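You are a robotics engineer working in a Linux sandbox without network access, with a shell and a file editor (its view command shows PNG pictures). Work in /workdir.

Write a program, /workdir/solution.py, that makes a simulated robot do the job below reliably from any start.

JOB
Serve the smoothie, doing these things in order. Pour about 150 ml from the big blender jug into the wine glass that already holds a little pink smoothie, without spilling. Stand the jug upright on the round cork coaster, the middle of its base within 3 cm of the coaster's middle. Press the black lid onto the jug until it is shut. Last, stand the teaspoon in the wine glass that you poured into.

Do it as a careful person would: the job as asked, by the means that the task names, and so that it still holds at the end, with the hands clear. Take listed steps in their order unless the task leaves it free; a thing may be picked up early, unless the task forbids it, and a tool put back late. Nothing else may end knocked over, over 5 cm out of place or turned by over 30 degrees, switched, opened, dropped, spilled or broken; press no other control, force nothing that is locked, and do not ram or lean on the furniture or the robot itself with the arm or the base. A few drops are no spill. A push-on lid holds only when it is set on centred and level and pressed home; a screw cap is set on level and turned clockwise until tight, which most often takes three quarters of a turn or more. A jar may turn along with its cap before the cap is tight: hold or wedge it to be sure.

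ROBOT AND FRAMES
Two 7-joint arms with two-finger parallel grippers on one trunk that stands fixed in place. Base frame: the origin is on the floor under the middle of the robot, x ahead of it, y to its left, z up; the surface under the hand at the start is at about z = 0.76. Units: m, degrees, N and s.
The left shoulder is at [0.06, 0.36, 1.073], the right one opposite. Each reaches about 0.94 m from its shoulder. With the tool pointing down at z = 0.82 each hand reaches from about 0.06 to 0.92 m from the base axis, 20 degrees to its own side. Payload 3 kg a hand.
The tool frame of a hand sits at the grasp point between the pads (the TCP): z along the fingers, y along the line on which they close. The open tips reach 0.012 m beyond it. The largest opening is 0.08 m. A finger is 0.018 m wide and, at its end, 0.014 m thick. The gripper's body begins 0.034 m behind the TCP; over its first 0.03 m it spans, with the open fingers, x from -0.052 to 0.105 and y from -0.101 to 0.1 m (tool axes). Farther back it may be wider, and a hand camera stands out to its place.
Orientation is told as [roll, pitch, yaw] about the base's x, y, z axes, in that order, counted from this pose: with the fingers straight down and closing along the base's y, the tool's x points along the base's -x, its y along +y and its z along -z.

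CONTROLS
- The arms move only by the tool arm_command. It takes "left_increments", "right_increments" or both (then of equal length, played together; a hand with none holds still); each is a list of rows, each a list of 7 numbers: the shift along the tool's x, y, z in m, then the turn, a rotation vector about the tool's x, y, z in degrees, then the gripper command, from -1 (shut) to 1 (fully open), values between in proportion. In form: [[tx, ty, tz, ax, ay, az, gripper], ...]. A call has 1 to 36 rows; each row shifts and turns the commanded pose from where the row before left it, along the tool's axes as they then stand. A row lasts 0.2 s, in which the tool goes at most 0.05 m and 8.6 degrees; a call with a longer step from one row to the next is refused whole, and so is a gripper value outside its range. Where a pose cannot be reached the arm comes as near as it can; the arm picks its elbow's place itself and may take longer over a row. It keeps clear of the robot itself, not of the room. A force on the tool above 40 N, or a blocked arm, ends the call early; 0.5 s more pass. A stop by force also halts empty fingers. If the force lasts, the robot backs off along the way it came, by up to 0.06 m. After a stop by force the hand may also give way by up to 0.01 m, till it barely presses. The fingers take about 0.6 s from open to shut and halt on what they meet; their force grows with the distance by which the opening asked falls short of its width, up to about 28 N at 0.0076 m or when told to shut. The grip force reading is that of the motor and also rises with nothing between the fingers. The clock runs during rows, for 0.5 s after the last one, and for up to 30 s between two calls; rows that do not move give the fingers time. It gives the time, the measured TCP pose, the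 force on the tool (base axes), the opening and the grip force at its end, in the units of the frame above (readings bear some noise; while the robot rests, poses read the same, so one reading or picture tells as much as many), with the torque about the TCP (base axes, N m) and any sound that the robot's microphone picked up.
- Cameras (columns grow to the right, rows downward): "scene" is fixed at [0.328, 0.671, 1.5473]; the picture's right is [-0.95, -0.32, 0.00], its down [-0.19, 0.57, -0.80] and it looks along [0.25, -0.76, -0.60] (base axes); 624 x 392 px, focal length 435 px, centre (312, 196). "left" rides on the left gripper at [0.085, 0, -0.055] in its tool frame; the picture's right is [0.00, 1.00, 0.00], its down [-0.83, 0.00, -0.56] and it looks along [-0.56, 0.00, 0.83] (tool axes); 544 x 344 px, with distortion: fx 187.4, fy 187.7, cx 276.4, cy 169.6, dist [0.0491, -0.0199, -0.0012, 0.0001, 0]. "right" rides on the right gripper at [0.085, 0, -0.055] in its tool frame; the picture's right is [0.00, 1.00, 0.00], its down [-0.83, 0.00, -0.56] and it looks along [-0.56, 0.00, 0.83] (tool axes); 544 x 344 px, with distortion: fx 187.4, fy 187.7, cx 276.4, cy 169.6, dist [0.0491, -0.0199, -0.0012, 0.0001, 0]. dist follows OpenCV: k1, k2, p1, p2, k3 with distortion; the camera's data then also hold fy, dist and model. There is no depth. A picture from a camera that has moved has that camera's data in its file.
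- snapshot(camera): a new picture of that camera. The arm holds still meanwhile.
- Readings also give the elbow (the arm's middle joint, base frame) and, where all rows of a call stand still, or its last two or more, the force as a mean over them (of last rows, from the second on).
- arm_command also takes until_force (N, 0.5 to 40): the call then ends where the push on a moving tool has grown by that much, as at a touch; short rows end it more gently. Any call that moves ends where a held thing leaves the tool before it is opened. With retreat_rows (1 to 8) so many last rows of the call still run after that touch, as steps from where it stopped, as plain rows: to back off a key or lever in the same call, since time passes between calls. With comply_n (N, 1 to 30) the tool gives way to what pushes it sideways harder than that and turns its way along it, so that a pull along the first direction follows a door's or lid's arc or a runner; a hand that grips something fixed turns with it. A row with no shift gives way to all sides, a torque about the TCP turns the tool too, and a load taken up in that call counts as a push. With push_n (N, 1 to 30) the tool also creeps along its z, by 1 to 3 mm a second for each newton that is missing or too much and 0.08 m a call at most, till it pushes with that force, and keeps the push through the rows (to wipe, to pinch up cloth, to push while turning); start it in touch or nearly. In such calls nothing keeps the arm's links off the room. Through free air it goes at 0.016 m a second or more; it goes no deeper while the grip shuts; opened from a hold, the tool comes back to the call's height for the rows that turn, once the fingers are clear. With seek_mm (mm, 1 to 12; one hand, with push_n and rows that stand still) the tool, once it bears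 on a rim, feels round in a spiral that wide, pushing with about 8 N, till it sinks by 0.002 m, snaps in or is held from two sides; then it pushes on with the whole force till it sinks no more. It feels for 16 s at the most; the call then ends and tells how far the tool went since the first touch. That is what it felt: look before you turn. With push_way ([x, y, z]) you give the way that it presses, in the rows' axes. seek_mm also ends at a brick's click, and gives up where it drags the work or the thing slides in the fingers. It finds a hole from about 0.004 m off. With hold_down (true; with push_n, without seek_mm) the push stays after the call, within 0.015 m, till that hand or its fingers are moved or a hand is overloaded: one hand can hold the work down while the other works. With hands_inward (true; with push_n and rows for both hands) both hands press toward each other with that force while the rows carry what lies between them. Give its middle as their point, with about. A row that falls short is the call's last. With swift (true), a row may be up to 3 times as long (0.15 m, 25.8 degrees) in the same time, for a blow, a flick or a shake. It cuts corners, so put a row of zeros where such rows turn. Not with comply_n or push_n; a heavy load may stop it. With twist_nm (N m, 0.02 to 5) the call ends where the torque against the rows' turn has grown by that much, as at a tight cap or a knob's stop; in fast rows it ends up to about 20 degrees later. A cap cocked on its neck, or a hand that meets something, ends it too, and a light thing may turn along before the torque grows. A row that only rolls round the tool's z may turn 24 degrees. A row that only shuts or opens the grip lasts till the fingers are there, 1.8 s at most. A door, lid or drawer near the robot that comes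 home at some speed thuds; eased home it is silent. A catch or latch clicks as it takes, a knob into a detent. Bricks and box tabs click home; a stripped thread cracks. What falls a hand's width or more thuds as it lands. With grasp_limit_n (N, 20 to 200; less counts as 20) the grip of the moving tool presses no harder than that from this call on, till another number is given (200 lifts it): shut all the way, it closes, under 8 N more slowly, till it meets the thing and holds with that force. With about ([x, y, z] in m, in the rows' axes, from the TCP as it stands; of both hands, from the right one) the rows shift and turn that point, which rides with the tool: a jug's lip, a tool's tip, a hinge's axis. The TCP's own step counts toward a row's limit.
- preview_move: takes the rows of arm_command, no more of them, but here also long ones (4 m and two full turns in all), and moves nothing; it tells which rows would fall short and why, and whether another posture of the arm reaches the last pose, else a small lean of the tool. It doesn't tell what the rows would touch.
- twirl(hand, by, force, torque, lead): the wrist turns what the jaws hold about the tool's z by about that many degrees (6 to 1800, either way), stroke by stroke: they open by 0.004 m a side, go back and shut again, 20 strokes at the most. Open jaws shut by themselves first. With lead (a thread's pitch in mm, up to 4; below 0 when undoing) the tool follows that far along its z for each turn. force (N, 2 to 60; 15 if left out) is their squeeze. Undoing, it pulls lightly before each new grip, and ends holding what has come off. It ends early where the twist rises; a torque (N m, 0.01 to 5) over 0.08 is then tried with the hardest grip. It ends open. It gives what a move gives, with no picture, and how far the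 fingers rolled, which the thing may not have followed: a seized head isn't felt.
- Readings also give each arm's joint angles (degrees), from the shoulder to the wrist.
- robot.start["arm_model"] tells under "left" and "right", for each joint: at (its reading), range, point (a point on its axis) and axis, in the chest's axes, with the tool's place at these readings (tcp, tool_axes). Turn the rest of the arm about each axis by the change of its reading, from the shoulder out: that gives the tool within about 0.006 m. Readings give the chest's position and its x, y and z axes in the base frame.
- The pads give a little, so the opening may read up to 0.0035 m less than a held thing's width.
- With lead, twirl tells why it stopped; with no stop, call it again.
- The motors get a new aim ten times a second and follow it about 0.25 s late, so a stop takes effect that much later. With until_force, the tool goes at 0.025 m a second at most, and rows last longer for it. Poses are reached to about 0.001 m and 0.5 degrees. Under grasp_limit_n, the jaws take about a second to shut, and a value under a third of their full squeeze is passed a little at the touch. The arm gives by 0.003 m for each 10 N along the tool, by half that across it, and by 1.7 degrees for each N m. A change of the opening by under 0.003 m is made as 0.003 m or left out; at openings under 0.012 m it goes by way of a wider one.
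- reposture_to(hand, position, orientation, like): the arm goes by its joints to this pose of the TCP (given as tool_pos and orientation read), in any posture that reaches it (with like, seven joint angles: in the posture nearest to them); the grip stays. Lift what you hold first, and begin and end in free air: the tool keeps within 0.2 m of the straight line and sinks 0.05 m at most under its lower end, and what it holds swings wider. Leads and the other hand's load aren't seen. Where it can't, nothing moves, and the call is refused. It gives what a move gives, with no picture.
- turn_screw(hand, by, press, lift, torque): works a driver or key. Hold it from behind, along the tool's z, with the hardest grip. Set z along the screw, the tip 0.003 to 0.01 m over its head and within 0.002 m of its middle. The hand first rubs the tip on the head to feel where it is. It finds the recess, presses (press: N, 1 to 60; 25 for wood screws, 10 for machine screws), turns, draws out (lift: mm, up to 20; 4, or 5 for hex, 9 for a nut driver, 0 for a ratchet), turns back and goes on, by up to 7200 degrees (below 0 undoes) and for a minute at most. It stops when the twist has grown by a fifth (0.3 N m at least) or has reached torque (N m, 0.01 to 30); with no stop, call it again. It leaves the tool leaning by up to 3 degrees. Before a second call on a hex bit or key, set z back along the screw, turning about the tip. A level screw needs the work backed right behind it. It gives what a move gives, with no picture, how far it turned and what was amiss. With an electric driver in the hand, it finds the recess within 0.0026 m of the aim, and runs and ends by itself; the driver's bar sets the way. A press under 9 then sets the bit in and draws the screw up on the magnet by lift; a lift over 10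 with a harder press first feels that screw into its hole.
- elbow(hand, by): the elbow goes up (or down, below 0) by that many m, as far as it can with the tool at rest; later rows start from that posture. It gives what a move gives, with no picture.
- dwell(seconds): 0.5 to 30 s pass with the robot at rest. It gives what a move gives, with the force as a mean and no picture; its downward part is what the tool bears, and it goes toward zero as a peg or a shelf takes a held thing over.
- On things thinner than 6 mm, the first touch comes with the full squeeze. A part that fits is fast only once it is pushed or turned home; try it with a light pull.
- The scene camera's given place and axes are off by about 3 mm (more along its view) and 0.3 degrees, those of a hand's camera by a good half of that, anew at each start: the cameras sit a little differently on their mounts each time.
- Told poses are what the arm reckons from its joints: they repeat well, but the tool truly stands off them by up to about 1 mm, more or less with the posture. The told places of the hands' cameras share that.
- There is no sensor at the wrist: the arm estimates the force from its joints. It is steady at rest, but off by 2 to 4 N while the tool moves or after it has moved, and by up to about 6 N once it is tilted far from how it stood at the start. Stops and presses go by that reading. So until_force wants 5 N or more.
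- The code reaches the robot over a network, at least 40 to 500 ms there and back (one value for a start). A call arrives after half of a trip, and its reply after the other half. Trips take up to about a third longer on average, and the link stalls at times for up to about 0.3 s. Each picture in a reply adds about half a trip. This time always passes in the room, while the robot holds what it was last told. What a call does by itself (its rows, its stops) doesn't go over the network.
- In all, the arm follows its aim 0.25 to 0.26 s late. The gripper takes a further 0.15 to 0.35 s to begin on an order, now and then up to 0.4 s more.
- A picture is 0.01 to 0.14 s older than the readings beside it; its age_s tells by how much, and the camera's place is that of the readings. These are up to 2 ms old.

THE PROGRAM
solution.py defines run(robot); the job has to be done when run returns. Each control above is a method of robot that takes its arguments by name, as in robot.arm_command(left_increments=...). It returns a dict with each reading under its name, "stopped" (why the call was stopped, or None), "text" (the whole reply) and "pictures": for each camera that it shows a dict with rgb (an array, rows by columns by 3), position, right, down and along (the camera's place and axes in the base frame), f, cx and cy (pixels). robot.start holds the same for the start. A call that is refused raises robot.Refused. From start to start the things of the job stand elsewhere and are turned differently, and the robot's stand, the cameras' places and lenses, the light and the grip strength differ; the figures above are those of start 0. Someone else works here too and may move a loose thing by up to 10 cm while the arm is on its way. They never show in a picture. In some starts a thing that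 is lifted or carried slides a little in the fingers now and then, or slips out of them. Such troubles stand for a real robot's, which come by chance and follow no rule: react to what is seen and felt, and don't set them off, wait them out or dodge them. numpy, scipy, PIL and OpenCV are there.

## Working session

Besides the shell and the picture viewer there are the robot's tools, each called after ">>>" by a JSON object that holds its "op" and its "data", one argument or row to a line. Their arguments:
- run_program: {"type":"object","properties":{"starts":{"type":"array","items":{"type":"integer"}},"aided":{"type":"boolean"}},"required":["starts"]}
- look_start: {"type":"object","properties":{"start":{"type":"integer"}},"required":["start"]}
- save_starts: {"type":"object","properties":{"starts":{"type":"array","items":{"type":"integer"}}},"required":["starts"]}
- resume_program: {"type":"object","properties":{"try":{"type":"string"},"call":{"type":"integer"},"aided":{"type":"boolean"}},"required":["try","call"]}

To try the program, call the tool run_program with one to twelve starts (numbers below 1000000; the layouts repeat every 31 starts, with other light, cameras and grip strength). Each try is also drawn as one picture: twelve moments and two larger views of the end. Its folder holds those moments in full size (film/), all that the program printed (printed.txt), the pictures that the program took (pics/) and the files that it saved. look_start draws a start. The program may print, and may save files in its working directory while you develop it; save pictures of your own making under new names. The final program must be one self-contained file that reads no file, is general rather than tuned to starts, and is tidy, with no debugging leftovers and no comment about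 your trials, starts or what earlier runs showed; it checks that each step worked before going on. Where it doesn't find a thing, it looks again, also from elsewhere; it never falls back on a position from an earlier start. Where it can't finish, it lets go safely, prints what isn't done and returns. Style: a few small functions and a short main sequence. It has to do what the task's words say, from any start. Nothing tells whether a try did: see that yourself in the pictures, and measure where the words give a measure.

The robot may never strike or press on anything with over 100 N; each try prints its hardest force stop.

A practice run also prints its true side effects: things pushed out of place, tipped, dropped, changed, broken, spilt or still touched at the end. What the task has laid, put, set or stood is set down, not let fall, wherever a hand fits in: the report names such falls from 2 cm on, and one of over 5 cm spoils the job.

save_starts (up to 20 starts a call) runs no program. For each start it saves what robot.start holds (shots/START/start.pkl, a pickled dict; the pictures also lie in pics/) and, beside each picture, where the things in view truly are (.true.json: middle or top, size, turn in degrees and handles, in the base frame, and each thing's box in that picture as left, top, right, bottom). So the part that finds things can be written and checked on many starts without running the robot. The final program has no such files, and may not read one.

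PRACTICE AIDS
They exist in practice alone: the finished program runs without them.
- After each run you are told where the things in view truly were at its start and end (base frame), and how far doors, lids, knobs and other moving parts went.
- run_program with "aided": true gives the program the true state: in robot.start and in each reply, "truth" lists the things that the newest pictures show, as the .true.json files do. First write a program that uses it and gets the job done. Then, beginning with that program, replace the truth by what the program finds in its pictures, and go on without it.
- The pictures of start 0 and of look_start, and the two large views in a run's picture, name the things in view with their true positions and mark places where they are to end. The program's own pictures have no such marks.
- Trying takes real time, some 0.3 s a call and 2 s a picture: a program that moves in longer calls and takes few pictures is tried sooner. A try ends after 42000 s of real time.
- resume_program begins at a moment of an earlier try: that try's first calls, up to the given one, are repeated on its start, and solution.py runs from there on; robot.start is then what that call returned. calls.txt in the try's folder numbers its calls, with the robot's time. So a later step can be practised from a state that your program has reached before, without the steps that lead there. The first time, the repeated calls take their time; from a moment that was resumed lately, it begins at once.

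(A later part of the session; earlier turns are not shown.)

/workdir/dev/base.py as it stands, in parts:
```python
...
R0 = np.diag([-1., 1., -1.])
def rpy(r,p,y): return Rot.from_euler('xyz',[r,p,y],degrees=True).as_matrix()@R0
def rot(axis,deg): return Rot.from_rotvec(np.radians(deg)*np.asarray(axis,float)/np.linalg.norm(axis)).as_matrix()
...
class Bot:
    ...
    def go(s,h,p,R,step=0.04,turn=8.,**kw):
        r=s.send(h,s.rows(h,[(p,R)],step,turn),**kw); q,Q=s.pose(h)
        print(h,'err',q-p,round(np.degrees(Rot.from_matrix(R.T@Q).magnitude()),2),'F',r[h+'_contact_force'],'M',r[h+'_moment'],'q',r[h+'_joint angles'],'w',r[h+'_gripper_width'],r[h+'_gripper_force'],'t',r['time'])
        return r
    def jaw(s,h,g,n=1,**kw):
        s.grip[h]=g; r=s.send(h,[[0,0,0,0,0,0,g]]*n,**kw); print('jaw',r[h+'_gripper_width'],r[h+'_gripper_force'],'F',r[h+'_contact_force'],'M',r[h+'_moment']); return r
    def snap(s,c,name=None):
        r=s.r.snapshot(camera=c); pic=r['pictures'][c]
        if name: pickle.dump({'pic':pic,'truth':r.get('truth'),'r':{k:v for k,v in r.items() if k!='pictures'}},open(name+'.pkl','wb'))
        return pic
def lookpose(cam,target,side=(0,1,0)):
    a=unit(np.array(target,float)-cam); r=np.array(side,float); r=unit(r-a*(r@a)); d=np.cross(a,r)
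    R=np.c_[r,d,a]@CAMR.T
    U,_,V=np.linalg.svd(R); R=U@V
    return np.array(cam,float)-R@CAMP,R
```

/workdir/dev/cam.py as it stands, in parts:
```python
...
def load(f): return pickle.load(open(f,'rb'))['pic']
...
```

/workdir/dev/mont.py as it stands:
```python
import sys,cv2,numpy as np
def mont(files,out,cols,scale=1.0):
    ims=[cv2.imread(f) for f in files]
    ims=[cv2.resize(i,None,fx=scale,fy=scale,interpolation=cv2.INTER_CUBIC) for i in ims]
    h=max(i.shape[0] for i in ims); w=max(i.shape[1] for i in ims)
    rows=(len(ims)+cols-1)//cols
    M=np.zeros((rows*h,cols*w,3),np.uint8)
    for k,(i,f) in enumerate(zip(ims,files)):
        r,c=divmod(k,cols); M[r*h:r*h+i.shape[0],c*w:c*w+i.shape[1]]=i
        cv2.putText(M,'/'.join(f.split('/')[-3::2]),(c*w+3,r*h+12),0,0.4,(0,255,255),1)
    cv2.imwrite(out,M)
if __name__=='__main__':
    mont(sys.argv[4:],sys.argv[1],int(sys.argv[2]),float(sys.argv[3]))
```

>>> {"op": "run_program", "data": {
  "starts": [25],
  "aided": true
}}

```text
start 25: the program ran to its end; ended at 84 s after 53 calls; force stops 0; side effects: none; picture: runs/005_start25/film.png
truly, at the start (base frame, m): blender jug middle [0.54, 0.041, 0.873], turned 90.0 degrees; wine glass middle [0.847, 0.157, 0.86], turned 45.0 degrees; coaster middle [0.701, 0.109, 0.763], turned -169.0 degrees; teaspoon middle [0.515, -0.244, 0.767], turned 156.0 degrees
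truly, at the end (base frame, m): blender jug middle [0.54, 0.041, 0.873], turned 90.0 degrees; wine glass middle [0.847, 0.157, 0.86], turned 45.0 degrees; coaster middle [0.701, 0.109, 0.763], turned -169.0 degrees; teaspoon middle [0.515, -0.244, 0.767], turned 156.0 degrees; blender lid middle [0.578, 0.292, 0.782], turned -90.0 degrees; wine glass middle [0.775, -0.245, 0.86], turned -90.0 degrees; sponge middle [0.755, 0.375, 0.776]; shot glass of chia seeds middle [0.828, -0.108, 0.798], turned -90.0 degrees
0.1498] 24.95 F [-0.9, 0.7, 0.1] M [0.2, 0.3, 0.18] q [114.1, -55.7, -79.8, 159.8, -163.9, 73.6, 119.2] w 0.0605 0.0 t 36.0
[-0.8, 0.7, 0.1] [0.21, 0.3, 0.18]
jaw 0.0 26.9 F [-0.9, 0.8, 0.1] M [0.21, 0.3, 0.17]
TRUTH [([0.54, 0.041, 0.873], 90.0, 0, [0.76, 0.985], [[0.54, -0.047, 0.915]])]
right err [-0.0622 -0.0171  0.1077] 24.28 F [-0.6, 1.1, -0.9] M [0.25, 0.29, 0.27] q [115.2, -57.0, -80.8, 159.3, -163.6, 74.3, 118.6] w 0.0 27.3 t 41.2
[-0.5, 1.0, -1.1] [0.25, 0.29, 0.28] 0.0
TRUTH [([0.54, 0.041, 0.873], 90.0, 0, [0.76, 0.985], [[0.54, -0.047, 0.915]])]
[-0.7, 1.0, -1.0] [0.26, 0.28, 0.26] 0.0
TRUTH [([0.54, 0.041, 0.873], 90.0, 0, [0.76, 0.985], [[0.54, -0.047, 0.915]])]
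right err [-0.0611 -0.0159  0.1448] 23.69 F [-0.5, 1.1, -0.5] M [0.16, 0.26, 0.16] q [115.8, -57.1, -81.4, 159.0, -163.5, 74.2, 119.2] w 0.0 26.6 t 56.1
jaw 0.0602 0.0 F [-0.4, 1.1, -0.6] M [0.16, 0.26, 0.15]
TRUTH [([0.54, 0.041, 0.873], 90.0, 0, [0.76, 0.985], [[0.54, -0.047, 0.915]])]
right err [-0.0047  0.0046  0.1425] 23.39 F [-0.7, 1.0, 0.4] M [0.17, 0.42, 0.22] q [116.4, -58.2, -82.0, 159.0, -163.4, 75.1, 118.6] w 0.0602 0.0 t 58.8
====  20 40
right err [-0.0049  0.0048  0.1414] 37.47 F [0.1, 1.1, 0.2] M [0.29, 0.3, 0.19] q [116.6, -58.3, -82.3, 159.1, -163.8, 75.2, 119.3] w 0.0602 0.1 t 59.7
jaw 0.0602 0.1 F [0.1, 1.1, 0.3] M [0.28, 0.31, 0.19]
right err [-0.0608 -0.0146  0.1408] 37.19 F [-0.1, 1.3, -0.5] M [0.26, 0.33, 0.22] q [117.0, -59.2, -82.7, 158.9, -163.8, 75.4, 118.8] w 0.0602 0.1 t 61.4
[0.2, 1.5, -0.5] [0.26, 0.35, 0.14]
jaw 0.0 26.8 F [-1.0, 1.0, -0.8] M [0.18, 0.17, 0.15]
TRUTH [([0.54, 0.041, 0.873], 90.0, 0, [0.76, 0.985], [[0.54, -0.047, 0.915]])]
right err [-0.0588 -0.0131  0.0979] 35.96 F [-0.9, 0.5, 0.1] M [0.24, 0.23, 0.16] q [117.9, -60.6, -83.7, 158.5, -164.2, 76.0, 118.9] w 0.0 27.3 t 66.3
[-0.8, 0.5, 0.0] [0.25, 0.22, 0.16] 0.0
TRUTH [([0.54, 0.041, 0.873], 90.0, 0, [0.76, 0.985], [[0.54, -0.047, 0.915]])]
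[-0.9, 0.6, 0.0] [0.26, 0.23, 0.15] 0.0
TRUTH [([0.54, 0.041, 0.873], 90.0, 0, [0.76, 0.985], [[0.54, -0.047, 0.915]])]
right err [-0.0575 -0.0123  0.1354] 35.1 F [-0.1, 0.5, 0.5] M [0.2, 0.31, 0.12] q [118.6, -61.6, -84.2, 158.2, -163.6, 76.4, 118.8] w 0.0 27.3 t 81.3
jaw 0.0602 0.0 F [-0.2, 0.6, 0.5] M [0.2, 0.31, 0.1]
TRUTH [([0.54, 0.041, 0.873], 90.0, 0, [0.76, 0.985], [[0.54, -0.047, 0.915]])]
right err [-0.0012  0.0083  0.1346] 34.75 F [0.1, 0.3, -0.2] M [0.14, 0.2, 0.16] q [118.6, -61.8, -84.3, 158.2, -163.4, 76.2, 119.0] w 0.0602 0.0 t 84.0
```

```bash
cd /workdir; cat > dev/kin.py <<'E'
import numpy as np, pickle
from scipy.spatial.transform import Rotation as Rot
def skew(a): return np.array([[0,-a[2],a[1]],[a[2],0,-a[0]],[-a[1],a[0],0]])
class Kin:
    def __init__(s,start,h):
        m=start['arm_model'][h]; c=np.array(start['chest position'])
        s.at=np.array(m['at']); s.lim=np.array(m['range']); s.pt=np.array(m['point'])+c
        s.ax=np.array(m['axis']); s.ax/=np.linalg.norm(s.ax,axis=1)[:,None]
        s.tcp=np.array(m['tcp'])+c; s.R=np.array(m['tool_axes']).T
        s.K=[skew(a) for a in s.ax]; s.K2=[k@k for k in s.K]
    def fk(s,q):
        R=np.eye(3); t=np.zeros(3); P=np.zeros((7,3)); A=np.zeros((7,3))
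        for i,d in enumerate(np.radians(q-s.at)):
            P[i]=R@s.pt[i]+t; A[i]=R@s.ax[i]
            R=R@(np.eye(3)+np.sin(d)*s.K[i]+(1-np.cos(d))*s.K2[i]); t=P[i]-R@s.pt[i]
        return R@s.tcp+t,R@s.R,P,A
    def ik(s,p,R,q,margin=3,it=60):
        q=np.array(q,float); lo,hi=s.lim[:,0]+margin,s.lim[:,1]-margin
        for k in range(it):
            x,X,P,A=s.fk(q)
            e=np.r_[p-x,0.3*Rot.from_matrix(R@X.T).as_rotvec()]
            if np.linalg.norm(e)<3e-4: return q
            J=np.r_[np.cross(A,x-P).T,0.3*A.T]
            for _ in range(3):
                dq=np.degrees(J.T@np.linalg.solve(J@J.T+4e-4*np.eye(6),e))
                bad=((q<=lo)&(dq<0))|((q>=hi)&(dq>0))
                if not bad.any(): break
                J[:,bad]=0
            q=np.clip(q+dq*min(1,25/np.abs(dq).max()),lo,hi)
        return None
    def margin(s,q): return np.minimum(q-s.lim[:,0],s.lim[:,1]-q).min()
E
cat > /tmp/a.py <<'E'
import sys; sys.path.insert(0,'dev')
from base import *; from kin import *
st=pickle.load(open('shots/25/start.pkl','rb'))
k=Kin(st,'right')
print(k.fk(np.array([-74.8, -59.5, 94.1, 114.4, 63.3, 74.5, 85.6]))[:2])
x,X,P,A=k.fk(np.zeros(7)); print(x,X,P,A)
x,X,P,A=Kin(st,'left').fk(np.zeros(7)); print(x,X,P,A)
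def side_R(beta,phi,dip=0,up=0):
    R=rpy(0,-90,0); R=rot([0,1,0],dip)@R; R=R@rot([0,0,1],phi+180*up); return rot([0,0,1],beta)@R
rng=np.random.default_rng(0)
for up in (0,1):
  for dip in (0,25):
    R=side_R(20,25,dip,up); p=np.array([0.54,-0.047,0.905]); out=[]
    for i in range(60):
        q=k.ik(p,R,rng.uniform(k.lim[:,0],k.lim[:,1]))
        if q is not None: out.append((k.margin(q),q,k.fk(q)[2]))
    print(up,dip,len(out))
    for m,q,P in sorted(out,key=lambda o:-o[0])[:8]: print('  ',round(m),q.round(),P[3].round(2),P[4].round(2))
E
python3 /tmp/a.py; head -12 runs/005_start25/printed.txt
```

```text
(array([ 0.5399, -0.0342,  0.9553]), array([[ 0.0006,  1.    ,  0.0019],
       [ 1.    , -0.0006,  0.0039],
       [ 0.0039,  0.0019, -1.    ]]))
[-0.0279 -0.3598  1.98  ] [[ 1.      0.      0.    ]
 [-0.      1.      0.0001]
 [-0.     -0.0001  1.    ]] [[ 0.06   -0.3598  1.073 ]
 [ 0.06   -0.3598  1.073 ]
 [ 0.06   -0.3598  1.389 ]
 [ 0.1425 -0.3598  1.389 ]
 [ 0.06   -0.3598  1.773 ]
 [ 0.06   -0.3598  1.773 ]
 [-0.0279 -0.3598  1.88  ]] [[ 0.      0.      1.    ]
 [ 0.      1.      0.    ]
 [ 0.     -0.      1.    ]
 [ 0.      1.      0.    ]
 [ 0.     -0.0001  1.    ]
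 [ 0.0001  1.      0.    ]
 [ 0.      0.0001  1.    ]]
[-0.0281  0.3602  1.9799] [[ 1.      0.     -0.0001]
 [-0.      1.      0.0001]
 [ 0.0001 -0.0001  1.    ]] [[ 0.06    0.3602  1.073 ]
 [ 0.06    0.3602  1.073 ]
 [ 0.0599  0.3602  1.389 ]
 [ 0.1425  0.3602  1.389 ]
 [ 0.06    0.3602  1.7729]
 [ 0.06    0.3602  1.7729]
 [-0.0281  0.3603  1.8799]] [[ 0.      0.     -1.    ]
 [-0.0001  1.      0.    ]
 [ 0.0001  0.     -1.    ]
 [-0.      1.     -0.    ]
 [ 0.0001 -0.     -1.    ]
 [-0.      1.     -0.    ]
 [ 0.0001 -0.0001 -1.    ]]
0 0 14
   20 [ 118.   67.  -68.  137. -144.   45. -112.] [-0.01 -0.06  1.17] [ 0.32 -0.06  0.97]
   17 [ -73.  -46.  120.  140. -147.   57. -129.] [ 0.05 -0.09  1.26] [ 0.33 -0.08  0.98]
   17 [ 123.   82.  -71.  135. -144.   37.  -98.] [-0.05 -0.05  1.09] [ 0.32 -0.05  0.95]
   17 [ 106.   45.  -60.  140. -147.   58. -130.] [ 0.06 -0.1   1.27] [ 0.33 -0.08  0.98]
   14 [ -82.  -37.  127.  141. -150.   63. -137.] [ 0.09 -0.12  1.3 ] [ 0.34 -0.09  0.99]
   8 [  66.   23.  -25.  143. -156.   72. -153.] [ 0.17 -0.2   1.33] [ 0.34 -0.11  0.99]
   7 [  62.   22.  -22.  143. -157.   72. -154.] [ 0.18 -0.2   1.34] [ 0.34 -0.12  0.99]
   6 [  54.   21.  -14.  143. -158.   73. -156.] [ 0.19 -0.22  1.34] [ 0.35 -0.12  0.99]
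0 25 19
   10 [ -24.   25.   57.  138. -154.   45. -189.] [ 0.25 -0.37  1.34] [ 0.41 -0.15  1.06]
   10 [ 148.  -32. -115.  139. -154.   48. -196.] [ 0.27 -0.4   1.32] [ 0.41 -0.16  1.05]
   10 [ 145.  -35. -113.  139. -154.   49. -199.] [ 0.27 -0.41  1.31] [ 0.41 -0.16  1.05]
   8 [  19.   14.   15.  136. -156.   38. -172.] [ 0.2  -0.29  1.36] [ 0.41 -0.12  1.07]
   6 [ -38.   39.   69.  140. -155.   51. -203.] [ 0.28 -0.43  1.3 ] [ 0.41 -0.16  1.05]
   5 [-53. -94. 105. 135. 159.  33. -38.] [-0.06 -0.06  1.03] [ 0.32 -0.04  0.96]
   3 [125.  88. -75. 134. 161.  31. -46.] [-0.06 -0.05  1.06] [ 0.32 -0.04  0.97]
   3 [-53. -96. 105. 135. 158.  33. -36.] [-0.07 -0.06  1.02] [ 0.32 -0.04  0.95]
1 0 29
   20 [ -63.  -65.  112.  138. -144.   47.   67.] [-0.01 -0.06  1.18] [ 0.33 -0.06  0.97]
   19 [ -65.  -60.  114.  138. -145.   49.   63.] [ 0.01 -0.06  1.2 ] [ 0.33 -0.07  0.97]
   17 [ -73.  -47.  119.  140. -147.   57.   51.] [ 0.05 -0.09  1.26] [ 0.33 -0.08  0.98]
   17 [ -57.  -82.  109.  135. -144.   37.   82.] [-0.05 -0.05  1.09] [ 0.32 -0.05  0.95]
   15 [ -81.  -38.  126.  141. -149.   62.   43.] [ 0.09 -0.12  1.29] [ 0.34 -0.09  0.99]
   14 [ -85.  -35.  129.  141. -150.   64.   41.] [ 0.1  -0.13  1.3 ] [ 0.34 -0.1   0.99]
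   14 [ -85.  -35.  129.  141. -150.   64.   41.] [ 0.1  -0.13  1.3 ] [ 0.34 -0.1   0.99]
   12 [ -90.  -31.  133.  142. -152.   66.   37.] [ 0.12 -0.15  1.31] [ 0.34 -0.1   0.99]
1 25 14
   10 [ 147.  -32. -115.  139. -154.   48.  -17.] [ 0.27 -0.4   1.32] [ 0.41 -0.16  1.05]
   9 [ -35.   35.   67.  139. -155.   49.  -19.] [ 0.27 -0.42  1.31] [ 0.41 -0.16  1.05]
   7 [  44.   14.   -8.  135. -157.   35.   14.] [ 0.18 -0.26  1.36] [ 0.4  -0.11  1.07]
   6 [ -46.   57.   75.  141. -158.   58.  -39.] [ 0.31 -0.5   1.23] [ 0.41 -0.18  1.03]
   6 [ -46.   58.   75.  141. -158.   58.  -40.] [ 0.31 -0.51  1.22] [ 0.41 -0.18  1.03]
   4 [ -50.   70.   77.  142. -160.   63.  -50.] [ 0.32 -0.54  1.16] [ 0.4  -0.19  1.01]
   3 [  85.   22.  -48.  134. -161.   31.   31.] [ 0.14 -0.2   1.35] [ 0.4  -0.09  1.07]
   3 [ -51.   72.   77.  143. -161.   63.  -52.] [ 0.32 -0.55  1.15] [ 0.4  -0.19  1.01]
left err [-0.0001  0.0006  0.0007] 0.34 F [0.2, 0.5, 2.6] M [0.02, 0.01, 0.07] q [18.9, -19.9, -2.3, 143.0, 10.3, 50.2, -57.7] w 0.0801 0.0 t 2.4
====  20 0
right err [ 0.0004  0.0006 -0.0002] 0.22 F [-1.0, 0.2, 0.5] M [0.19, 0.4, 0.25] q [105.1, -55.2, -68.7, 161.0, -160.3, 68.0, 118.5] w 0.0801 0.1 t 7.5
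right err [-0.0166 -0.0053  0.1756] 0.57 F [0.3, 1.4, 0.2] M [0.24, 0.4, 0.24] q [108.7, -55.8, -74.2, 161.5, -163.6, 71.3, 118.7] w 0.0801 0.0 t 8.4
jaw 0.0598 0.1 F [0.1, 1.0, 0.7] M [0.17, 0.42, 0.27]
right err [-0.0702 -0.0235  0.1693] 1.12 F [-0.3, 0.6, 0.8] M [0.27, 0.43, 0.25] q [110.0, -55.7, -75.7, 160.9, -163.8, 71.5, 118.6] w 0.0598 0.2 t 10.9
[-0.2, 0.6, 0.8] [0.27, 0.43, 0.26]
jaw 0.0 19.9 F [-0.4, 0.5, 0.7] M [0.27, 0.42, 0.26]
TRUTH [([0.54, 0.041, 0.873], 90.0, 0, [0.76, 0.985], [[0.54, -0.047, 0.915]])]
right err [-0.0669 -0.0213  0.1227] 1.89 F [-1.3, 1.0, 0.6] M [0.2, 0.43, 0.19] q [111.6, -54.9, -76.9, 160.3, -163.4, 72.2, 119.2] w 0.0 20.2 t 15.8
[-1.4, 1.0, 0.4] [0.2, 0.35, 0.18] 0.0
TRUTH [([0.54, 0.041, 0.873], 90.0, 0, [0.76, 0.985], [[0.54, -0.047, 0.915]])]/workdir/dev/kin.py:29: RuntimeWarning: divide by zero encountered in scalar divide
  q=np.clip(q+dq*min(1,25/np.abs(dq).max()),lo,hi)
```

```bash
cd /workdir; sed -i 's/25\/np.abs(dq).max()/25\/(np.abs(dq).max()+1e-9)/' dev/kin.py; cat > /tmp/a.py <<'E'
import sys; sys.path.insert(0,'dev')
from base import *; from kin import *
st=pickle.load(open('shots/25/start.pkl','rb'))
k=Kin(st,'left')
def side_R(beta,phi,dip=0,up=0):
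    R=rpy(0,-90,0); R=rot([0,1,0],dip)@R; R=R@rot([0,0,1],phi+180*up); return rot([0,0,1],beta)@R
rng=np.random.default_rng(0)
A=np.array([0.54,0.072,0.76])
for name,yaw,tilt,A in (('grasp',0,0,A),('grasp',-45,0,A),('grasp',-90,0,A),('pour',-90,80,np.array([0.6,0.15,1.0]))):
  for up in (0,1):
    Rj=rot([0,0,1],yaw)@rot([1,0,0],-tilt)
    R=Rj@side_R(20,25,0,up); p=A+Rj@[0,-0.119,0.145]; out=[]
    for i in range(60):
        q=k.ik(p,R,rng.uniform(k.lim[:,0],k.lim[:,1]))
        if q is not None: out.append((k.margin(q),q,k.fk(q)[2]))
    print(name,yaw,'up',up,len(out),p)
    for m,q,P in sorted(out,key=lambda o:-o[0])[:12:2]: print('  ',round(m),q.round(),P[3].round(2),P[4].round(2))
E
python3 /tmp/a.py
```

```text
grasp 0 up 0 18 [ 0.54  -0.047  0.905]
   13 [  -1.   72.   66.  119. -151.  126.  102.] [0.37 0.29 1.14] [ 0.32 -0.05  0.96]
   9 [-61. -79. 109. 118. -42.  32. 110.] [-0.03  0.05  1.11] [ 0.32 -0.06  0.97]
   5 [124.  94. -75. 120. -13.  25.  91.] [-0.05  0.06  1.03] [ 0.32 -0.04  0.94]
   5 [117.  74. -69. 117. -49.  35. 114.] [-0.01  0.05  1.13] [ 0.33 -0.06  0.97]
   4 [  10.   55.   54.  117. -130.  114.  115.] [0.33 0.25 1.21] [ 0.33 -0.06  0.97]
   4 [-63. -72. 112. 117. -51.  37. 115.] [-0.01  0.05  1.14] [ 0.33 -0.06  0.97]
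grasp 0 up 1 26 [ 0.54  -0.047  0.905]
   60 [ 74.  38. -17. 114. -94.  76. -53.] [0.16 0.12 1.27] [ 0.33 -0.08  0.98]
   59 [ 80.  40. -24. 114. -91.  73. -53.] [0.14 0.11 1.27] [ 0.33 -0.08  0.98]
   53 [  35.   40.   26.  115. -111.   97.  -57.] [0.25 0.18 1.27] [ 0.33 -0.07  0.98]
   36 [  11.   53.   52.  117. -128.  113.  -64.] [0.33 0.24 1.22] [ 0.33 -0.07  0.97]
   28 [   6.   60.   58.  117. -136.  119.  -69.] [0.35 0.26 1.19] [ 0.32 -0.06  0.97]
   20 [-90. -44. 144. 114. -85.  66. -53.] [0.11 0.09 1.26] [ 0.33 -0.08  0.98]
grasp -45 up 0 20 [ 0.4559 -0.0121  0.905 ]
   27 [ 135.   71.  -70.  140. -137.   38. -162.] [-0.1   0.09  1.15] [0.24 0.02 0.97]
   17 [ -68.  -34.  126.  145. -142.   63. -192.] [0.04 0.13 1.31] [0.26 0.06 0.99]
   10 [ 140.   89.  -72.  137. -140.   27. -145.] [-0.13  0.1   1.05] [0.24 0.01 0.95]
   8 [ -87.  -24.  143.  147. -146.   71. -201.] [0.1  0.17 1.34] [0.27 0.07 0.99]
   6 [-43.  88.  65. 149. 158.  83.  80.] [0.34 0.52 1.05] [0.3  0.15 0.93]
   5 [ 138.  -86. -115.  149.  159.   84.   81.] [0.35 0.52 1.06] [0.3  0.15 0.93]
grasp -45 up 1 28 [ 0.4559 -0.0121  0.905 ]
   24 [ -44.  -75.  109.  140. -137.   36.   21.] [-0.11  0.09  1.13] [0.24 0.02 0.97]
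   23 [ -65.  -36.  124.  145. -141.   62.  -10.] [0.03 0.13 1.3 ] [0.26 0.05 0.99]
   18 [  91.   24.  -36.  147. -146.   71.  -21.] [0.1  0.17 1.34] [0.27 0.07 0.99]
   10 [ -40.  -89.  108.  137. -140.   27.   35.] [-0.13  0.1   1.05] [0.24 0.01 0.95]
   8 [ 135.  -91. -115.  149.  156.   82. -103.] [0.34 0.53 1.03] [0.3  0.15 0.92]
   8 [-155.  -20. -155.  149. -156.   82.  -38.] [0.21 0.25 1.34] [0.28 0.09 0.99]
grasp -90 up 0 34 [0.421 0.072 0.905]
   15 [ -99.  -25.  125.  159.  141.   99. -186.] [0.16 0.2  1.34] [0.32 0.26 0.99]
   14 [ -91.  -31.  119.  160.  145.  103. -181.] [0.14 0.16 1.32] [0.32 0.25 0.99]
   12 [  96.   39.  -65.  161.  152.  108. -175.] [0.11 0.13 1.3 ] [0.31 0.25 0.98]
   6 [ -58.  -85.  120.  162. -158.  111. -130.] [-0.05  0.05  1.06] [0.27 0.24 0.93]
   4 [ 116.  -95. -130.  155.  -59.  -29.  -92.] [0.25 0.61 0.99] [0.27 0.24 0.87]
   4 [ -52.  -95.  124.  160. -148.  105. -121.] [-0.08  0.07  1.  ] [0.27 0.24 0.91]
grasp -90 up 1 29 [0.421 0.072 0.905]
   23 [-64.  64.  72. 151. 112.  33. -46.] [0.26 0.59 1.19] [0.38 0.28 0.99]
   16 [-126.  -17.  148.  158.  133.   91.  -13.] [0.19 0.26 1.36] [0.33 0.26 0.99]
   15 [ 74.  22. -50. 159. 138.  97.  -9.] [0.17 0.22 1.35] [0.33 0.26 0.99]
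   14 [ 90.  32. -62. 160. 146. 104.  -0.] [0.13 0.16 1.32] [0.32 0.25 0.99]
   13 [ 95.  38. -64. 161. 151. 107.   4.] [0.11 0.13 1.3 ] [0.31 0.25 0.98]
   12 [-71.  87.  74. 148. 114.  13. -60.] [0.24 0.63 1.07] [0.4  0.28 0.98]
pour -90 up 0 30 [0.7221 0.15   1.1424]
   78 [ -1.  21.   5.  95.  74.  74. -58.] [0.25 0.36 1.34] [0.63 0.33 1.24]
   75 [ 31.  24. -34.  95.  85.  85. -60.] [0.25 0.3  1.33] [0.63 0.33 1.25]
   72 [-32.  27.  44.  96.  59.  64. -54.] [0.25 0.42 1.33] [0.63 0.33 1.24]
   63 [ 51.  36. -64.  95. 100.  98. -59.] [0.25 0.24 1.31] [0.63 0.33 1.25]
   58 [ 55.  41. -71.  95. 105. 103. -59.] [0.26 0.22 1.29] [0.63 0.33 1.24]
   44 [ 59.  55. -84.  96. 119. 114. -55.] [0.27 0.18 1.25] [0.63 0.33 1.24]
pour -90 up 1 17 [0.7221 0.15   1.1424]
   14 [ 124.  -74.  -87.  100.  -12.   45. -195.] [0.3  0.56 1.16] [0.63 0.35 1.18]
   9 [ 126.  -90.  -79.   99.  -35.   51. -182.] [0.31 0.57 1.09] [0.64 0.36 1.17]
   5 [ -56.   65.   88.  101.    3.   44. -204.] [0.29 0.55 1.2 ] [0.62 0.34 1.2 ]
   4 [ 128.  -95.  -75.   98.  -43.   54. -178.] [0.32 0.56 1.06] [0.64 0.36 1.16]
   3 [ 124.  -63.  -93.  101.    5.   44. -206.] [0.29 0.55 1.21] [0.62 0.34 1.2 ]
   3 [ 124.  -63.  -93.  101.    6.   44. -206.] [0.29 0.55 1.21] [0.62 0.34 1.2 ]
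```

```bash
cd /workdir; cat > dev/e3.py <<'E'
def tr(b,cam='right',name='blender jug'):
    r=b.r.snapshot(camera=cam)
    t=[t for t in r['truth'] if t['name']==name]
    print('TRUTH',[(x['centre'],x['yaw'],x['tilt'],x['foot_top_z'],x['handles']) for x in t]); return t
def side_R(beta,phi,dip=0,up=1):
    R=rpy(0,-90,0); R=rot([0,1,0],dip)@R; R=R@rot([0,0,1],phi+180*up); return rot([0,0,1],beta)@R
def to_rpy(R): return [float(x) for x in Rot.from_matrix(R@R0).as_euler('xyz',degrees=True)]
def run(robot):
    b=Bot(robot); H='left'
    t=[t for t in robot.start['truth'] if t['name']=='blender jug'][0]
    A=np.array(t['centre'])+[0,0.031,0]; A[2]=0.76
    b.go('right',*lookpose(np.array([0.66,-0.25,1.1]),A+[0,-0.05,0.1],(-1,-0.4,0)))
    for beta,phi,r,h in ((20,0,0.119,0.145),(20,25,0.119,0.145),(20,40,0.119,0.145)):
        print('==== ',beta,phi)
        R=side_R(beta,phi); p=A+[0,-r,h]
        if phi==0:
            b.last=robot.reposture_to(hand=H,position=[float(x) for x in p-R[:,2]*0.06+[0,0,0.25]],orientation=to_rpy(R),like=[74,30,-17,110,-94,76,-53]); print(b.last['text'])
        b.go(H,p-R[:,2]*0.06,R)
        b.jaw(H,0.5)
        b.go(H,p,R,step=0.01,until_force=10)
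        r0=robot.dwell(seconds=1); print(r0[H+'_contact_force'],r0[H+'_moment'])
        b.snap(H)
        b.jaw(H,-1,2)
        tr(b)
        b.go(H,p+[0,0,0.04],R,step=0.005)
        r0=robot.dwell(seconds=2); print(r0[H+'_contact_force'],r0[H+'_moment'],r0[H+'_gripper_width'])
        tr(b); b.snap(H)
        r0=robot.dwell(seconds=10); print(r0[H+'_contact_force'],r0[H+'_moment'],r0[H+'_gripper_width'])
        tr(b)
        b.go(H,p,R,step=0.005)
        b.jaw(H,0.5,2)
        t=tr(b)[0]; y=np.radians(t['yaw']); A=np.array(t['centre'])+0.031*np.array([np.cos(y),np.sin(y),0]); A[2]=0.76
        b.go(H,p-R[:,2]*0.06,R)
E
cat dev/base.py dev/e3.py > solution.py
```

```text
(no output)
```

>>> {"op": "run_program", "data": {
  "starts": [25],
  "aided": true
}}

```text
start 25: the program ran to its end; ended at 101 s after 53 calls; force stops 0; side effects: none; picture: runs/006_start25/film.png
truly, at the start (base frame, m): blender jug middle [0.54, 0.041, 0.873], turned 90.0 degrees; wine glass middle [0.847, 0.157, 0.86], turned 45.0 degrees; coaster middle [0.701, 0.109, 0.763], turned -169.0 degrees; teaspoon middle [0.515, -0.244, 0.767], turned 156.0 degrees
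truly, at the end (base frame, m): blender jug middle [0.497, 0.021, 0.873], turned 104.0 degrees; wine glass middle [0.847, 0.157, 0.86], turned 45.0 degrees; coaster middle [0.701, 0.109, 0.763], turned -169.0 degrees; teaspoon middle [0.515, -0.244, 0.767], turned 156.0 degrees; wine glass middle [0.775, -0.245, 0.86], turned -90.0 degrees; tall glass middle [0.77, -0.345, 0.835], turned -90.0 degrees; shot glass of chia seeds middle [0.828, -0.108, 0.798], turned -90.0 degrees; shot glass of sesame seeds middle [0.891, -0.063, 0.798], turned -90.0 degrees; blender lid middle [0.578, 0.292, 0.782], turned -90.0 degrees; shot glass of hemp seeds middle [0.928, -0.117, 0.798], turned -90.0 degrees; dish of goji berries middle [0.965, -0.17, 0.797], turned -90.0 degrees
44, 0.27] q [70.9, 38.4, -13.0, 112.2, -93.9, 78.4, -54.3] w 0.0595 0.1 t 44.7
[0.9, -2.6, 1.5] [-0.04, 0.44, 0.28]
jaw 0.0241 36.0 F [0.7, -5.9, 0.4] M [-0.56, 0.19, 0.32]
TRUTH [([0.537, 0.03, 0.873], 92.0, 0, [0.76, 0.985], [[0.539, -0.058, 0.915]])]
left err [0.0015 0.0004 0.0004] 0.57 F [-0.1, -2.9, -15.3] M [-1.53, 0.04, 0.27] q [71.1, 33.2, -13.4, 114.2, -94.3, 78.6, -57.7] w 0.0294 36.2 t 50.9
[-0.7, -2.8, -15.3] [-1.63, 0.05, 0.2] 0.0294
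TRUTH [([0.525, 0.023, 0.898], 100.0, 12, [0.762, 1.033], [[0.543, -0.055, 0.955]])]
[-0.7, -2.8, -15.3] [-1.61, 0.05, 0.2] 0.0294
TRUTH [([0.525, 0.023, 0.898], 100.0, 12, [0.762, 1.033], [[0.543, -0.055, 0.955]])]
left err [-0.0011 -0.0024  0.0054] 2.14 F [-0.7, -6.9, 0.3] M [-0.79, 0.05, 0.45] q [71.1, 38.2, -12.8, 112.3, -94.7, 79.4, -55.9] w 0.0255 35.9 t 67.2
jaw 0.0598 0.1 F [-1.0, -3.0, 0.2] M [-0.05, 0.38, 0.53]
TRUTH [([0.519, 0.024, 0.874], 98.0, 2, [0.759, 0.99], [[0.533, -0.062, 0.918]])]
left err [ 0.0004  0.0046 -0.0058] 2.18 F [0.8, -2.6, -0.1] M [0.11, 0.28, 0.27] q [74.0, 36.6, -9.5, 115.4, -90.7, 82.0, -51.4] w 0.0598 0.0 t 70.9
====  20 40
left err [ 0.0005 -0.0004 -0.0002] 0.28 F [1.5, -2.4, 0.1] M [-0.04, 0.36, 0.54] q [75.7, 36.7, -8.2, 114.7, -88.5, 85.1, -69.1] w 0.0598 0.0 t 72.2
jaw 0.0598 0.1 F [1.5, -2.9, 0.1] M [-0.07, 0.36, 0.61]
left err [-0.0003  0.     -0.0004] 0.46 F [-0.5, -2.3, 1.2] M [-0.18, 0.39, 0.39] q [71.5, 37.7, -10.9, 113.2, -92.6, 80.8, -69.0] w 0.0598 0.2 t 76.1
[-0.5, -2.2, 1.0] [-0.17, 0.38, 0.38]
jaw 0.0311 35.6 F [0.3, -4.8, 1.1] M [-0.83, 0.17, 0.31]
TRUTH [([0.513, 0.024, 0.873], 97.0, 0, [0.76, 0.985], [[0.523, -0.063, 0.915]])]
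left err [0.0009 0.0003 0.0025] 0.85 F [1.5, -2.3, -13.8] M [-1.82, 0.24, 0.19] q [71.8, 32.1, -11.3, 115.5, -93.3, 81.0, -73.0] w 0.0318 36.3 t 82.0
[1.1, -2.0, -14.7] [-1.66, 0.06, 0.19] 0.0318
TRUTH [([0.503, 0.024, 0.919], 104.0, 3, [0.8, 1.037], [[0.526, -0.062, 0.96]])]
[1.2, -2.0, -14.7] [-1.66, 0.07, 0.2] 0.0318
TRUTH [([0.503, 0.024, 0.919], 104.0, 3, [0.801, 1.037], [[0.526, -0.062, 0.96]])]
left err [ 0.0004  0.0001 -0.0005] 0.63 F [0.6, -1.6, -12.9] M [-1.74, 0.29, 0.08] q [71.2, 37.5, -10.6, 113.5, -93.3, 80.7, -69.3] w 0.0318 35.9 t 98.4
jaw 0.0598 0.0 F [-1.0, -3.3, -0.1] M [-0.22, 0.3, 0.43]
TRUTH [([0.499, 0.022, 0.874], 105.0, 1, [0.759, 0.988], [[0.522, -0.063, 0.916]])]
left err [ 0.0003  0.0014 -0.0005] 0.58 F [0.3, -1.4, 1.5] M [-0.06, 0.43, 0.3] q [74.9, 36.3, -7.4, 115.2, -89.1, 85.2, -68.8] w 0.0598 0.0 t 101.1
```

```bash
cd /workdir; cut -c1-200 runs/006_start25/printed.txt | sed -n '1,45p' | grep -v ^right_; ls runs/006_start25/pics | grep png | tr '\n' ' '; python3 dev/mont.py v/a.png 3 1.15 $(ls runs/006_start25/pics/*.png | tail -9)
```

```text
right err [-0.0002 -0.0005  0.0004] 0.14 F [-0.2, -0.2, -0.1] M [-0.04, 0.05, -0.1] q [12.2, 10.1, 2.7, 105.4, 17.1, 68.9, -104.8] w 0.0801 0.0 t 3.6
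====  20 0
time: 6.6
left_tool_pos: [0.4832, -0.0677, 1.1546]
left_orientation: [97.5, 90.0, -62.6]
left_contact_force: [1.3, -2.5, 1.6]
left_moment: [0.05, 0.56, 0.43]
left_gripper_width: 0.0801
left_gripper_force: 0.0
left_joint angles: [77.8, 7.7, -13.8, 119.8, -92.2, 84.1, -52.4]
left_elbow: [0.105, 0.2449, 1.3751]
chest position: [-0.0001, 0.0002, 1.073]
chest axes: [[1.0, -0.0001, 0.0], [0.0001, 1.0, 0.0], [0.0, 0.0, 1.0]]
left err [ 0.0008 -0.0001  0.0006] 0.3 F [1.8, -1.1, 1.1] M [-0.02, 0.39, 0.27] q [75.9, 36.5, -12.0, 115.7, -90.1, 82.0, -27.8] w 0.0801 0.1 t 8.7
jaw 0.0598 0.1 F [1.8, -1.4, 1.1] M [-0.01, 0.36, 0.31]
left err [ 0.0004  0.0003 -0.0004] 0.14 F [0.9, -2.5, 2.0] M [-0.16, 0.49, 0.34] q [71.5, 37.9, -14.7, 113.7, -94.7, 77.2, -27.7] w 0.0598 0.1 t 13.0
[1.0, -2.5, 2.1] [-0.16, 0.51, 0.33]
jaw 0.0213 35.8 F [0.8, -2.5, 2.1] M [0.27, 0.55, 0.3]
TRUTH [([0.54, 0.041, 0.873], 90.0, 0, [0.76, 0.985], [[0.54, -0.047, 0.915]])]
left err [-0.0006  0.0008 -0.0013] 1.82 F [1.8, -1.3, -11.0] M [-0.67, 0.12, 0.22] q [71.9, 32.4, -15.1, 116.2, -95.3, 77.2, -29.2] w 0.0203 36.0 t 19.4
[1.9, -1.6, -10.5] [-0.66, 0.12, 0.23] 0.0203
TRUTH [([0.538, 0.03, 0.889], 91.0, 15, [0.753, 1.024], [[0.539, -0.045, 0.952]])]
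[1.9, -1.6, -10.5] [-0.65, 0.09, 0.2] 0.0203
TRUTH [([0.538, 0.03, 0.889], 91.0, 15, [0.753, 1.024], [[0.539, -0.045, 0.952]])]
left err [-0.0004 -0.0039  0.0083] 2.1 F [1.6, -8.4, 7.0] M [0.42, 0.56, 0.44] q [71.6, 37.4, -14.4, 113.5, -94.8, 78.2, -30.7] w 0.0199 36.1 t 35.5
jaw 0.0595 0.1 F [1.3, -2.9, 0.0] M [-0.05, 0.18, 0.3]
TRUTH [([0.537, 0.03, 0.873], 92.0, 0, [0.76, 0.985], [[0.541, -0.058, 0.915]])]
left err [-0.0002  0.0027 -0.0078] 1.4 F [0.8, -2.1, 0.9] M [-0.11, 0.26, 0.36] q [74.9, 37.0, -11.0, 115.9, -90.4, 82.1, -26.0] w 0.0595 0.0 t 39.4
====  20 25
left err [ 0.0004 -0.0004  0.0002] 0.22 F [1.6, -2.2, 0.8] M [-0.05, 0.29, 0.31] q [75.2, 37.3, -10.3, 113.9, -89.5, 83.3, -54.2] w 0.0595 0.0 t 40.8
jaw 0.0595 0.1 F [1.3, -2.0, 1.0] M [-0.06, 0.3, 0.29]
left err [-0.0003  0.0002 -0.0003] 0.42 F [1.0, -2.5, 1.8] M [-0.04, 0.44, 0.27] q [70.9, 38.4, -13.0, 112.2, -93.9, 78.4, -54.3] w 0.0595 0.1 t 44.7
[0.9, -2.6, 1.5] [-0.04, 0.44, 0.28]
jaw 0.0241 36.0 F [0.7, -5.9, 0.4] M [-0.56, 0.19, 0.32]
TRUTH [([0.537, 0.03, 0.873], 92.0, 0, [0.76, 0.985], [[0.539, -0.058, 0.915]])]
000_left.png 000_right.png 000_scene.png 009_left.png 011_right.png 015_right.png 016_left.png 019_right.png 023_right.png 030_left.png 032_right.png 036_right.png 037_left.png 040_right.png 043_right.png 051_left.png 053_right.png 057_right.png 058_left.png 061_right.png 064_right.png 
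```

View /workdir/v/a.png

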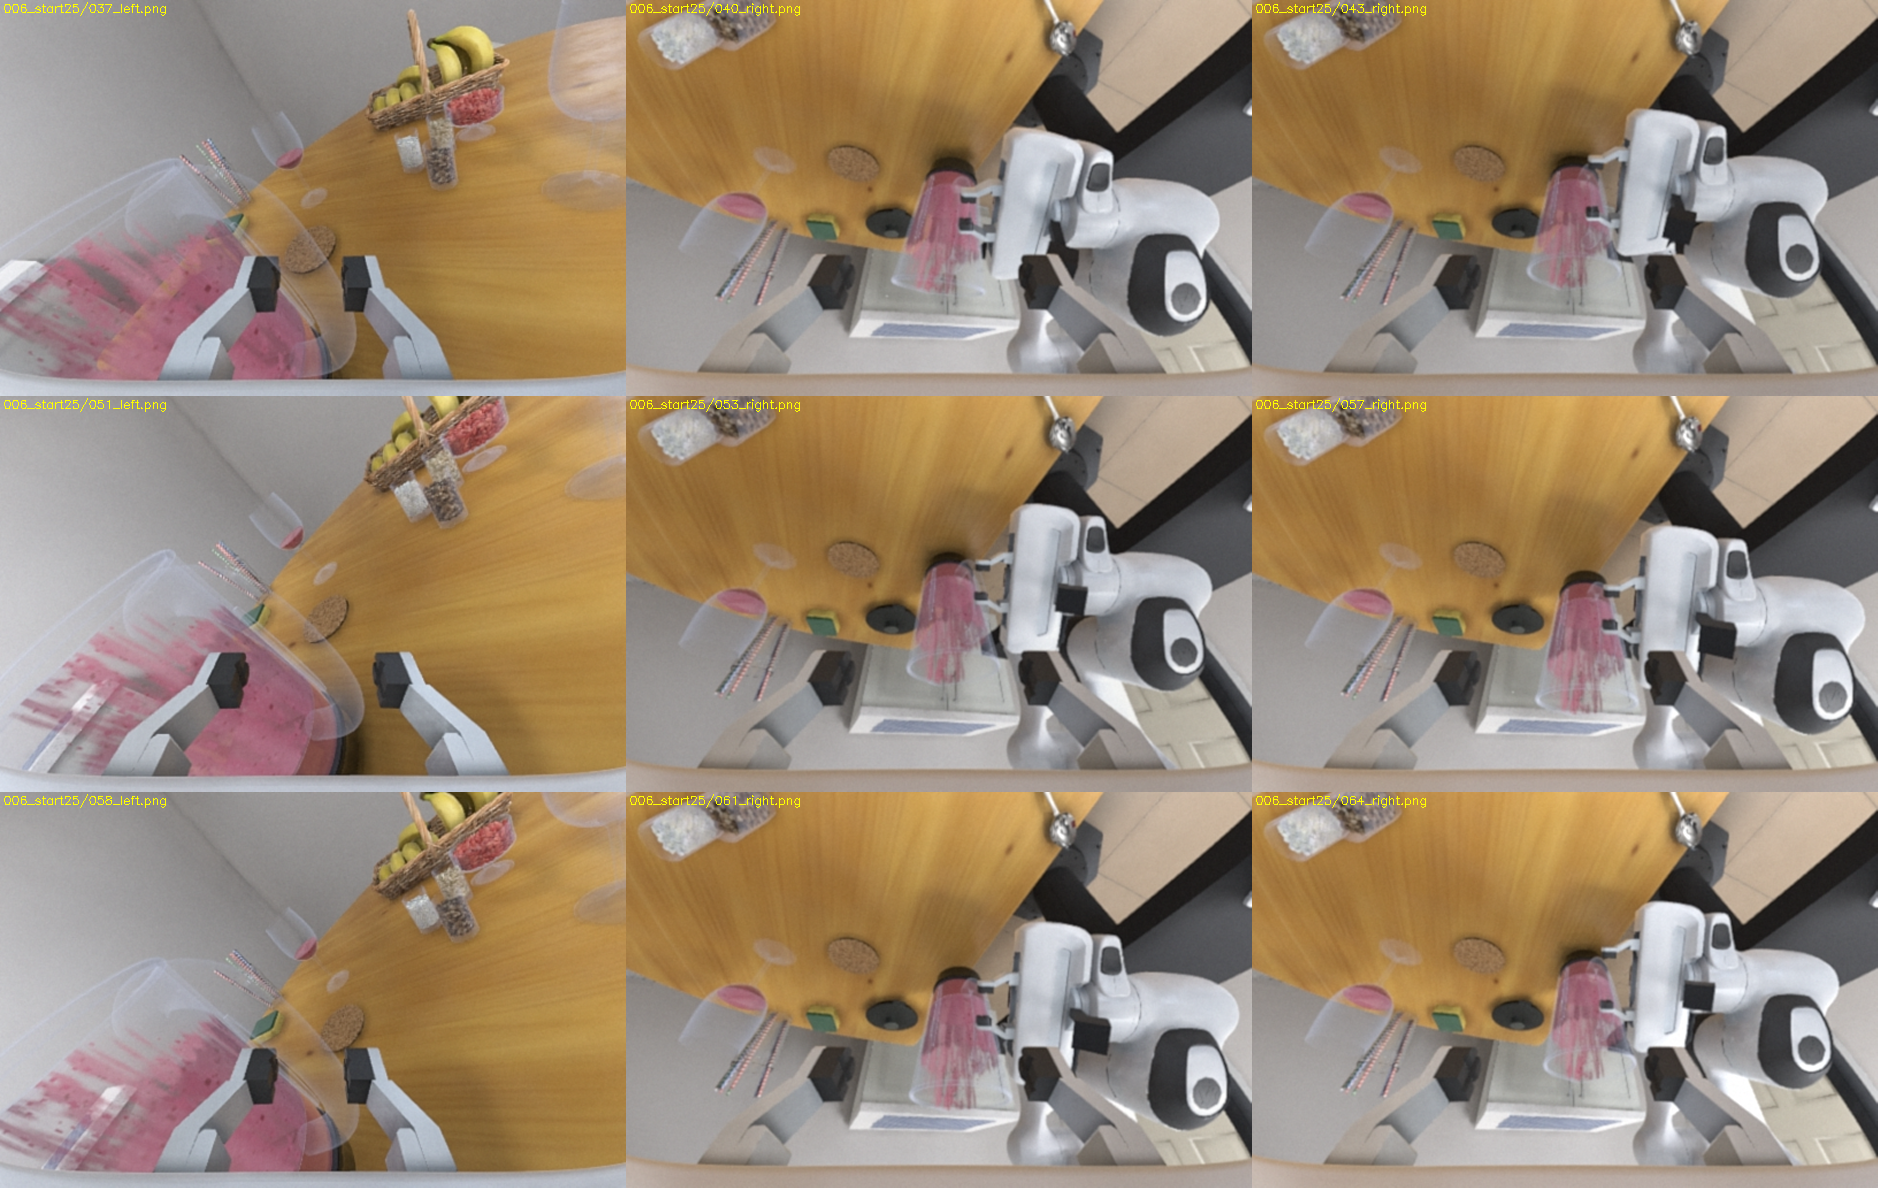

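```bash
cd /workdir; cat > dev/layouts.py <<'E'
import json,os,numpy as np
def layout(s):
    th={}
    for c in('scene','left','right'):
        for t in json.load(open(f'/workdir/shots/{s}/pics/000_{c}.true.json'))['things']:
            n=t['name']
            if n=='wine glass' and t['yaw']==-90 and t['centre'][1]<-0.15: n='empty'
            th[n]=t
    return th
E
cat > /tmp/a.py <<'E'
import sys; sys.path.insert(0,'dev')
from base import *; from kin import *; from layouts import *
st=pickle.load(open('shots/25/start.pkl','rb'))
def grip_R(s,beta,phi,up):
    # jug frame: x spout, z up ; s=+1 hand on +y side
    b=np.radians(beta); z=np.array([np.sin(b),-s*np.cos(b),0]); c=np.array([np.cos(b),s*np.sin(b),0]); f=np.radians(phi)
    x=(np.array([0,0,1])*np.cos(f)-c*np.sin(f))*(1 if up else -1)
    return np.c_[x,np.cross(z,x),z]
def best(k,p,R,seeds):
    out=[]
    for q0 in seeds:
        q=k.ik(p,R,q0,margin=1,it=30)
        if q is not None and abs(q[2])<100 and abs(q[0])<110: out.append((k.margin(q),q))
    return max(out,key=lambda o:o[0]) if out else (-1,None)
for arm,s in (('right',-1),('left',1)):
  k=Kin(st,arm)
  seeds=[np.array([-a*0.8,30,a,110,80,80,-130.]) for a in(-70,-35,0,35,70)]
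  print(arm)
  for L in (0,1,2,5,10,12,15,16,21,23):
    t=layout(L); A=np.array(t['blender jug']['centre'])+[0,0.031,0]; A[2]=0.76; G=np.array(t['wine glass']['centre']); C=np.array(t['coaster']['centre'])
    row=[]
    for name,B in(('jug',A),('coaster',C)):
        ms=[]
        for psi in -s*np.array([-15,0,15,30,45,60]):
            Rj=rot([0,0,1],psi); ms.append(round(best(k,B+Rj@[-0.119,0,0.145],Rj@grip_R(s,18,40,0),seeds)[0]))
        row.append(name+str(ms))
    ms=[]
    for psi in -s*np.array([-15,0,15,30,45,60]):
        Rj=rot([0,0,1],psi)@rot([0,1,0],80); lip=np.array([G[0],G[1],0.99])-rot([0,0,1],psi)@[0.015,0,0]
        ms.append(round(best(k,lip+Rj@(np.array([-0.119,0,0.145])-[0.07,0,0.225]),Rj@grip_R(s,10,20,0),seeds)[0]))
    print(L,A[:2],*row,'pour',ms)
E
python3 /tmp/a.py
```

```text
right
0 [ 0.57 -0.1 ] jug[6, 9, 8, 17, 27, 34] coaster[-1, 9, 15, 15, 26, 36] pour [67, 71, 62, 33, -1, -1]
1 [0.699 0.002] jug[7, 21, 22, 28, 37, 35] coaster[-1, 8, 24, 25, 34, 36] pour [53, 58, 56, 37, -1, -1]
2 [ 0.646 -0.015] jug[3, 17, 17, 22, 33, 35] coaster[-1, 7, 7, 4, 17, 27] pour [61, 54, -1, -1, -1, -1]
5 [0.629 0.121] jug[-1, 8, 22, 23, 33, 38] coaster[-1, -1, 14, 14, 15, 28] pour [65, 75, 68, 53, -1, -1]
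10 [ 0.55  -0.207] jug[5, 3, 8, 19, 27, 33] coaster[-1, 1, 13, 12, 19, 30] pour [66, 69, 77, 64, 26, -1]
12 [ 0.482 -0.095] jug[-1, 2, 1, 9, 19, 27] coaster[-1, -1, 9, 6, 9, 22] pour [46, 51, 57, 69, 69, 52]
15 [ 0.4   -0.161] jug[-1, -1, -1, 4, 14, 21] coaster[-1, 13, 18, 18, 30, 37] pour [59, 60, 70, 72, 54, -1]
16 [ 0.54  -0.253] jug[1, 1, 10, 19, 27, 32] coaster[3, 17, 17, 23, 33, 36] pour [49, 70, 73, 73, 59, -1]
21 [ 0.62 -0.05] jug[2, 14, 14, 21, 31, 37] coaster[-1, 9, 24, 25, 35, 35] pour [-1, -1, -1, -1, -1, -1]
23 [0.573 0.104] jug[-1, 5, 17, 18, 27, 37] coaster[-1, -1, 8, 5, 10, 22] pour [52, 68, 71, 63, 39, -1]
left
0 [ 0.57 -0.1 ] jug[-1, 5, 17, 17, 27, 37] coaster[1, 10, 9, 16, 26, 34] pour [75, 75, 65, 40, -1, -1]
1 [0.699 0.002] jug[7, 21, 22, 28, 37, 35] coaster[12, 11, 13, 24, 33, 36] pour [48, 61, 71, 56, -1, -1]
2 [ 0.646 -0.015] jug[3, 18, 18, 22, 33, 36] coaster[-1, 7, 7, 5, 17, 27] pour [58, 50, -1, -1, -1, -1]
5 [0.629 0.121] jug[12, 12, 12, 23, 32, 36] coaster[-1, -1, 1, 9, 18, 26] pour [67, 73, 72, 58, -1, -1]
10 [ 0.55  -0.207] jug[-1, 2, 16, 22, 26, 36] coaster[-1, 4, 3, 10, 20, 28] pour [66, 70, 76, 64, -1, -1]
12 [ 0.482 -0.095] jug[-1, 1, 13, 12, 17, 29] coaster[-1, -1, 1, 1, 12, 21] pour [39, 40, 50, 64, 65, 50]
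15 [ 0.4   -0.161] jug[-1, -1, 1, 13, 12, 23] coaster[2, 13, 13, 20, 30, 38] pour [61, 62, 72, 71, 53, -1]
16 [ 0.54  -0.253] jug[-1, -1, 12, 24, 26, 35] coaster[3, 18, 18, 22, 34, 36] pour [38, 45, 58, 71, 57, 38]
21 [ 0.62 -0.05] jug[-1, 14, 18, 19, 31, 36] coaster[14, 13, 13, 25, 34, 34] pour [72, 61, -1, -1, -1, -1]
23 [0.573 0.104] jug[6, 9, 8, 17, 27, 35] coaster[-1, -1, 1, 1, 12, 22] pour [40, 50, 64, 66, 51, -1]
```

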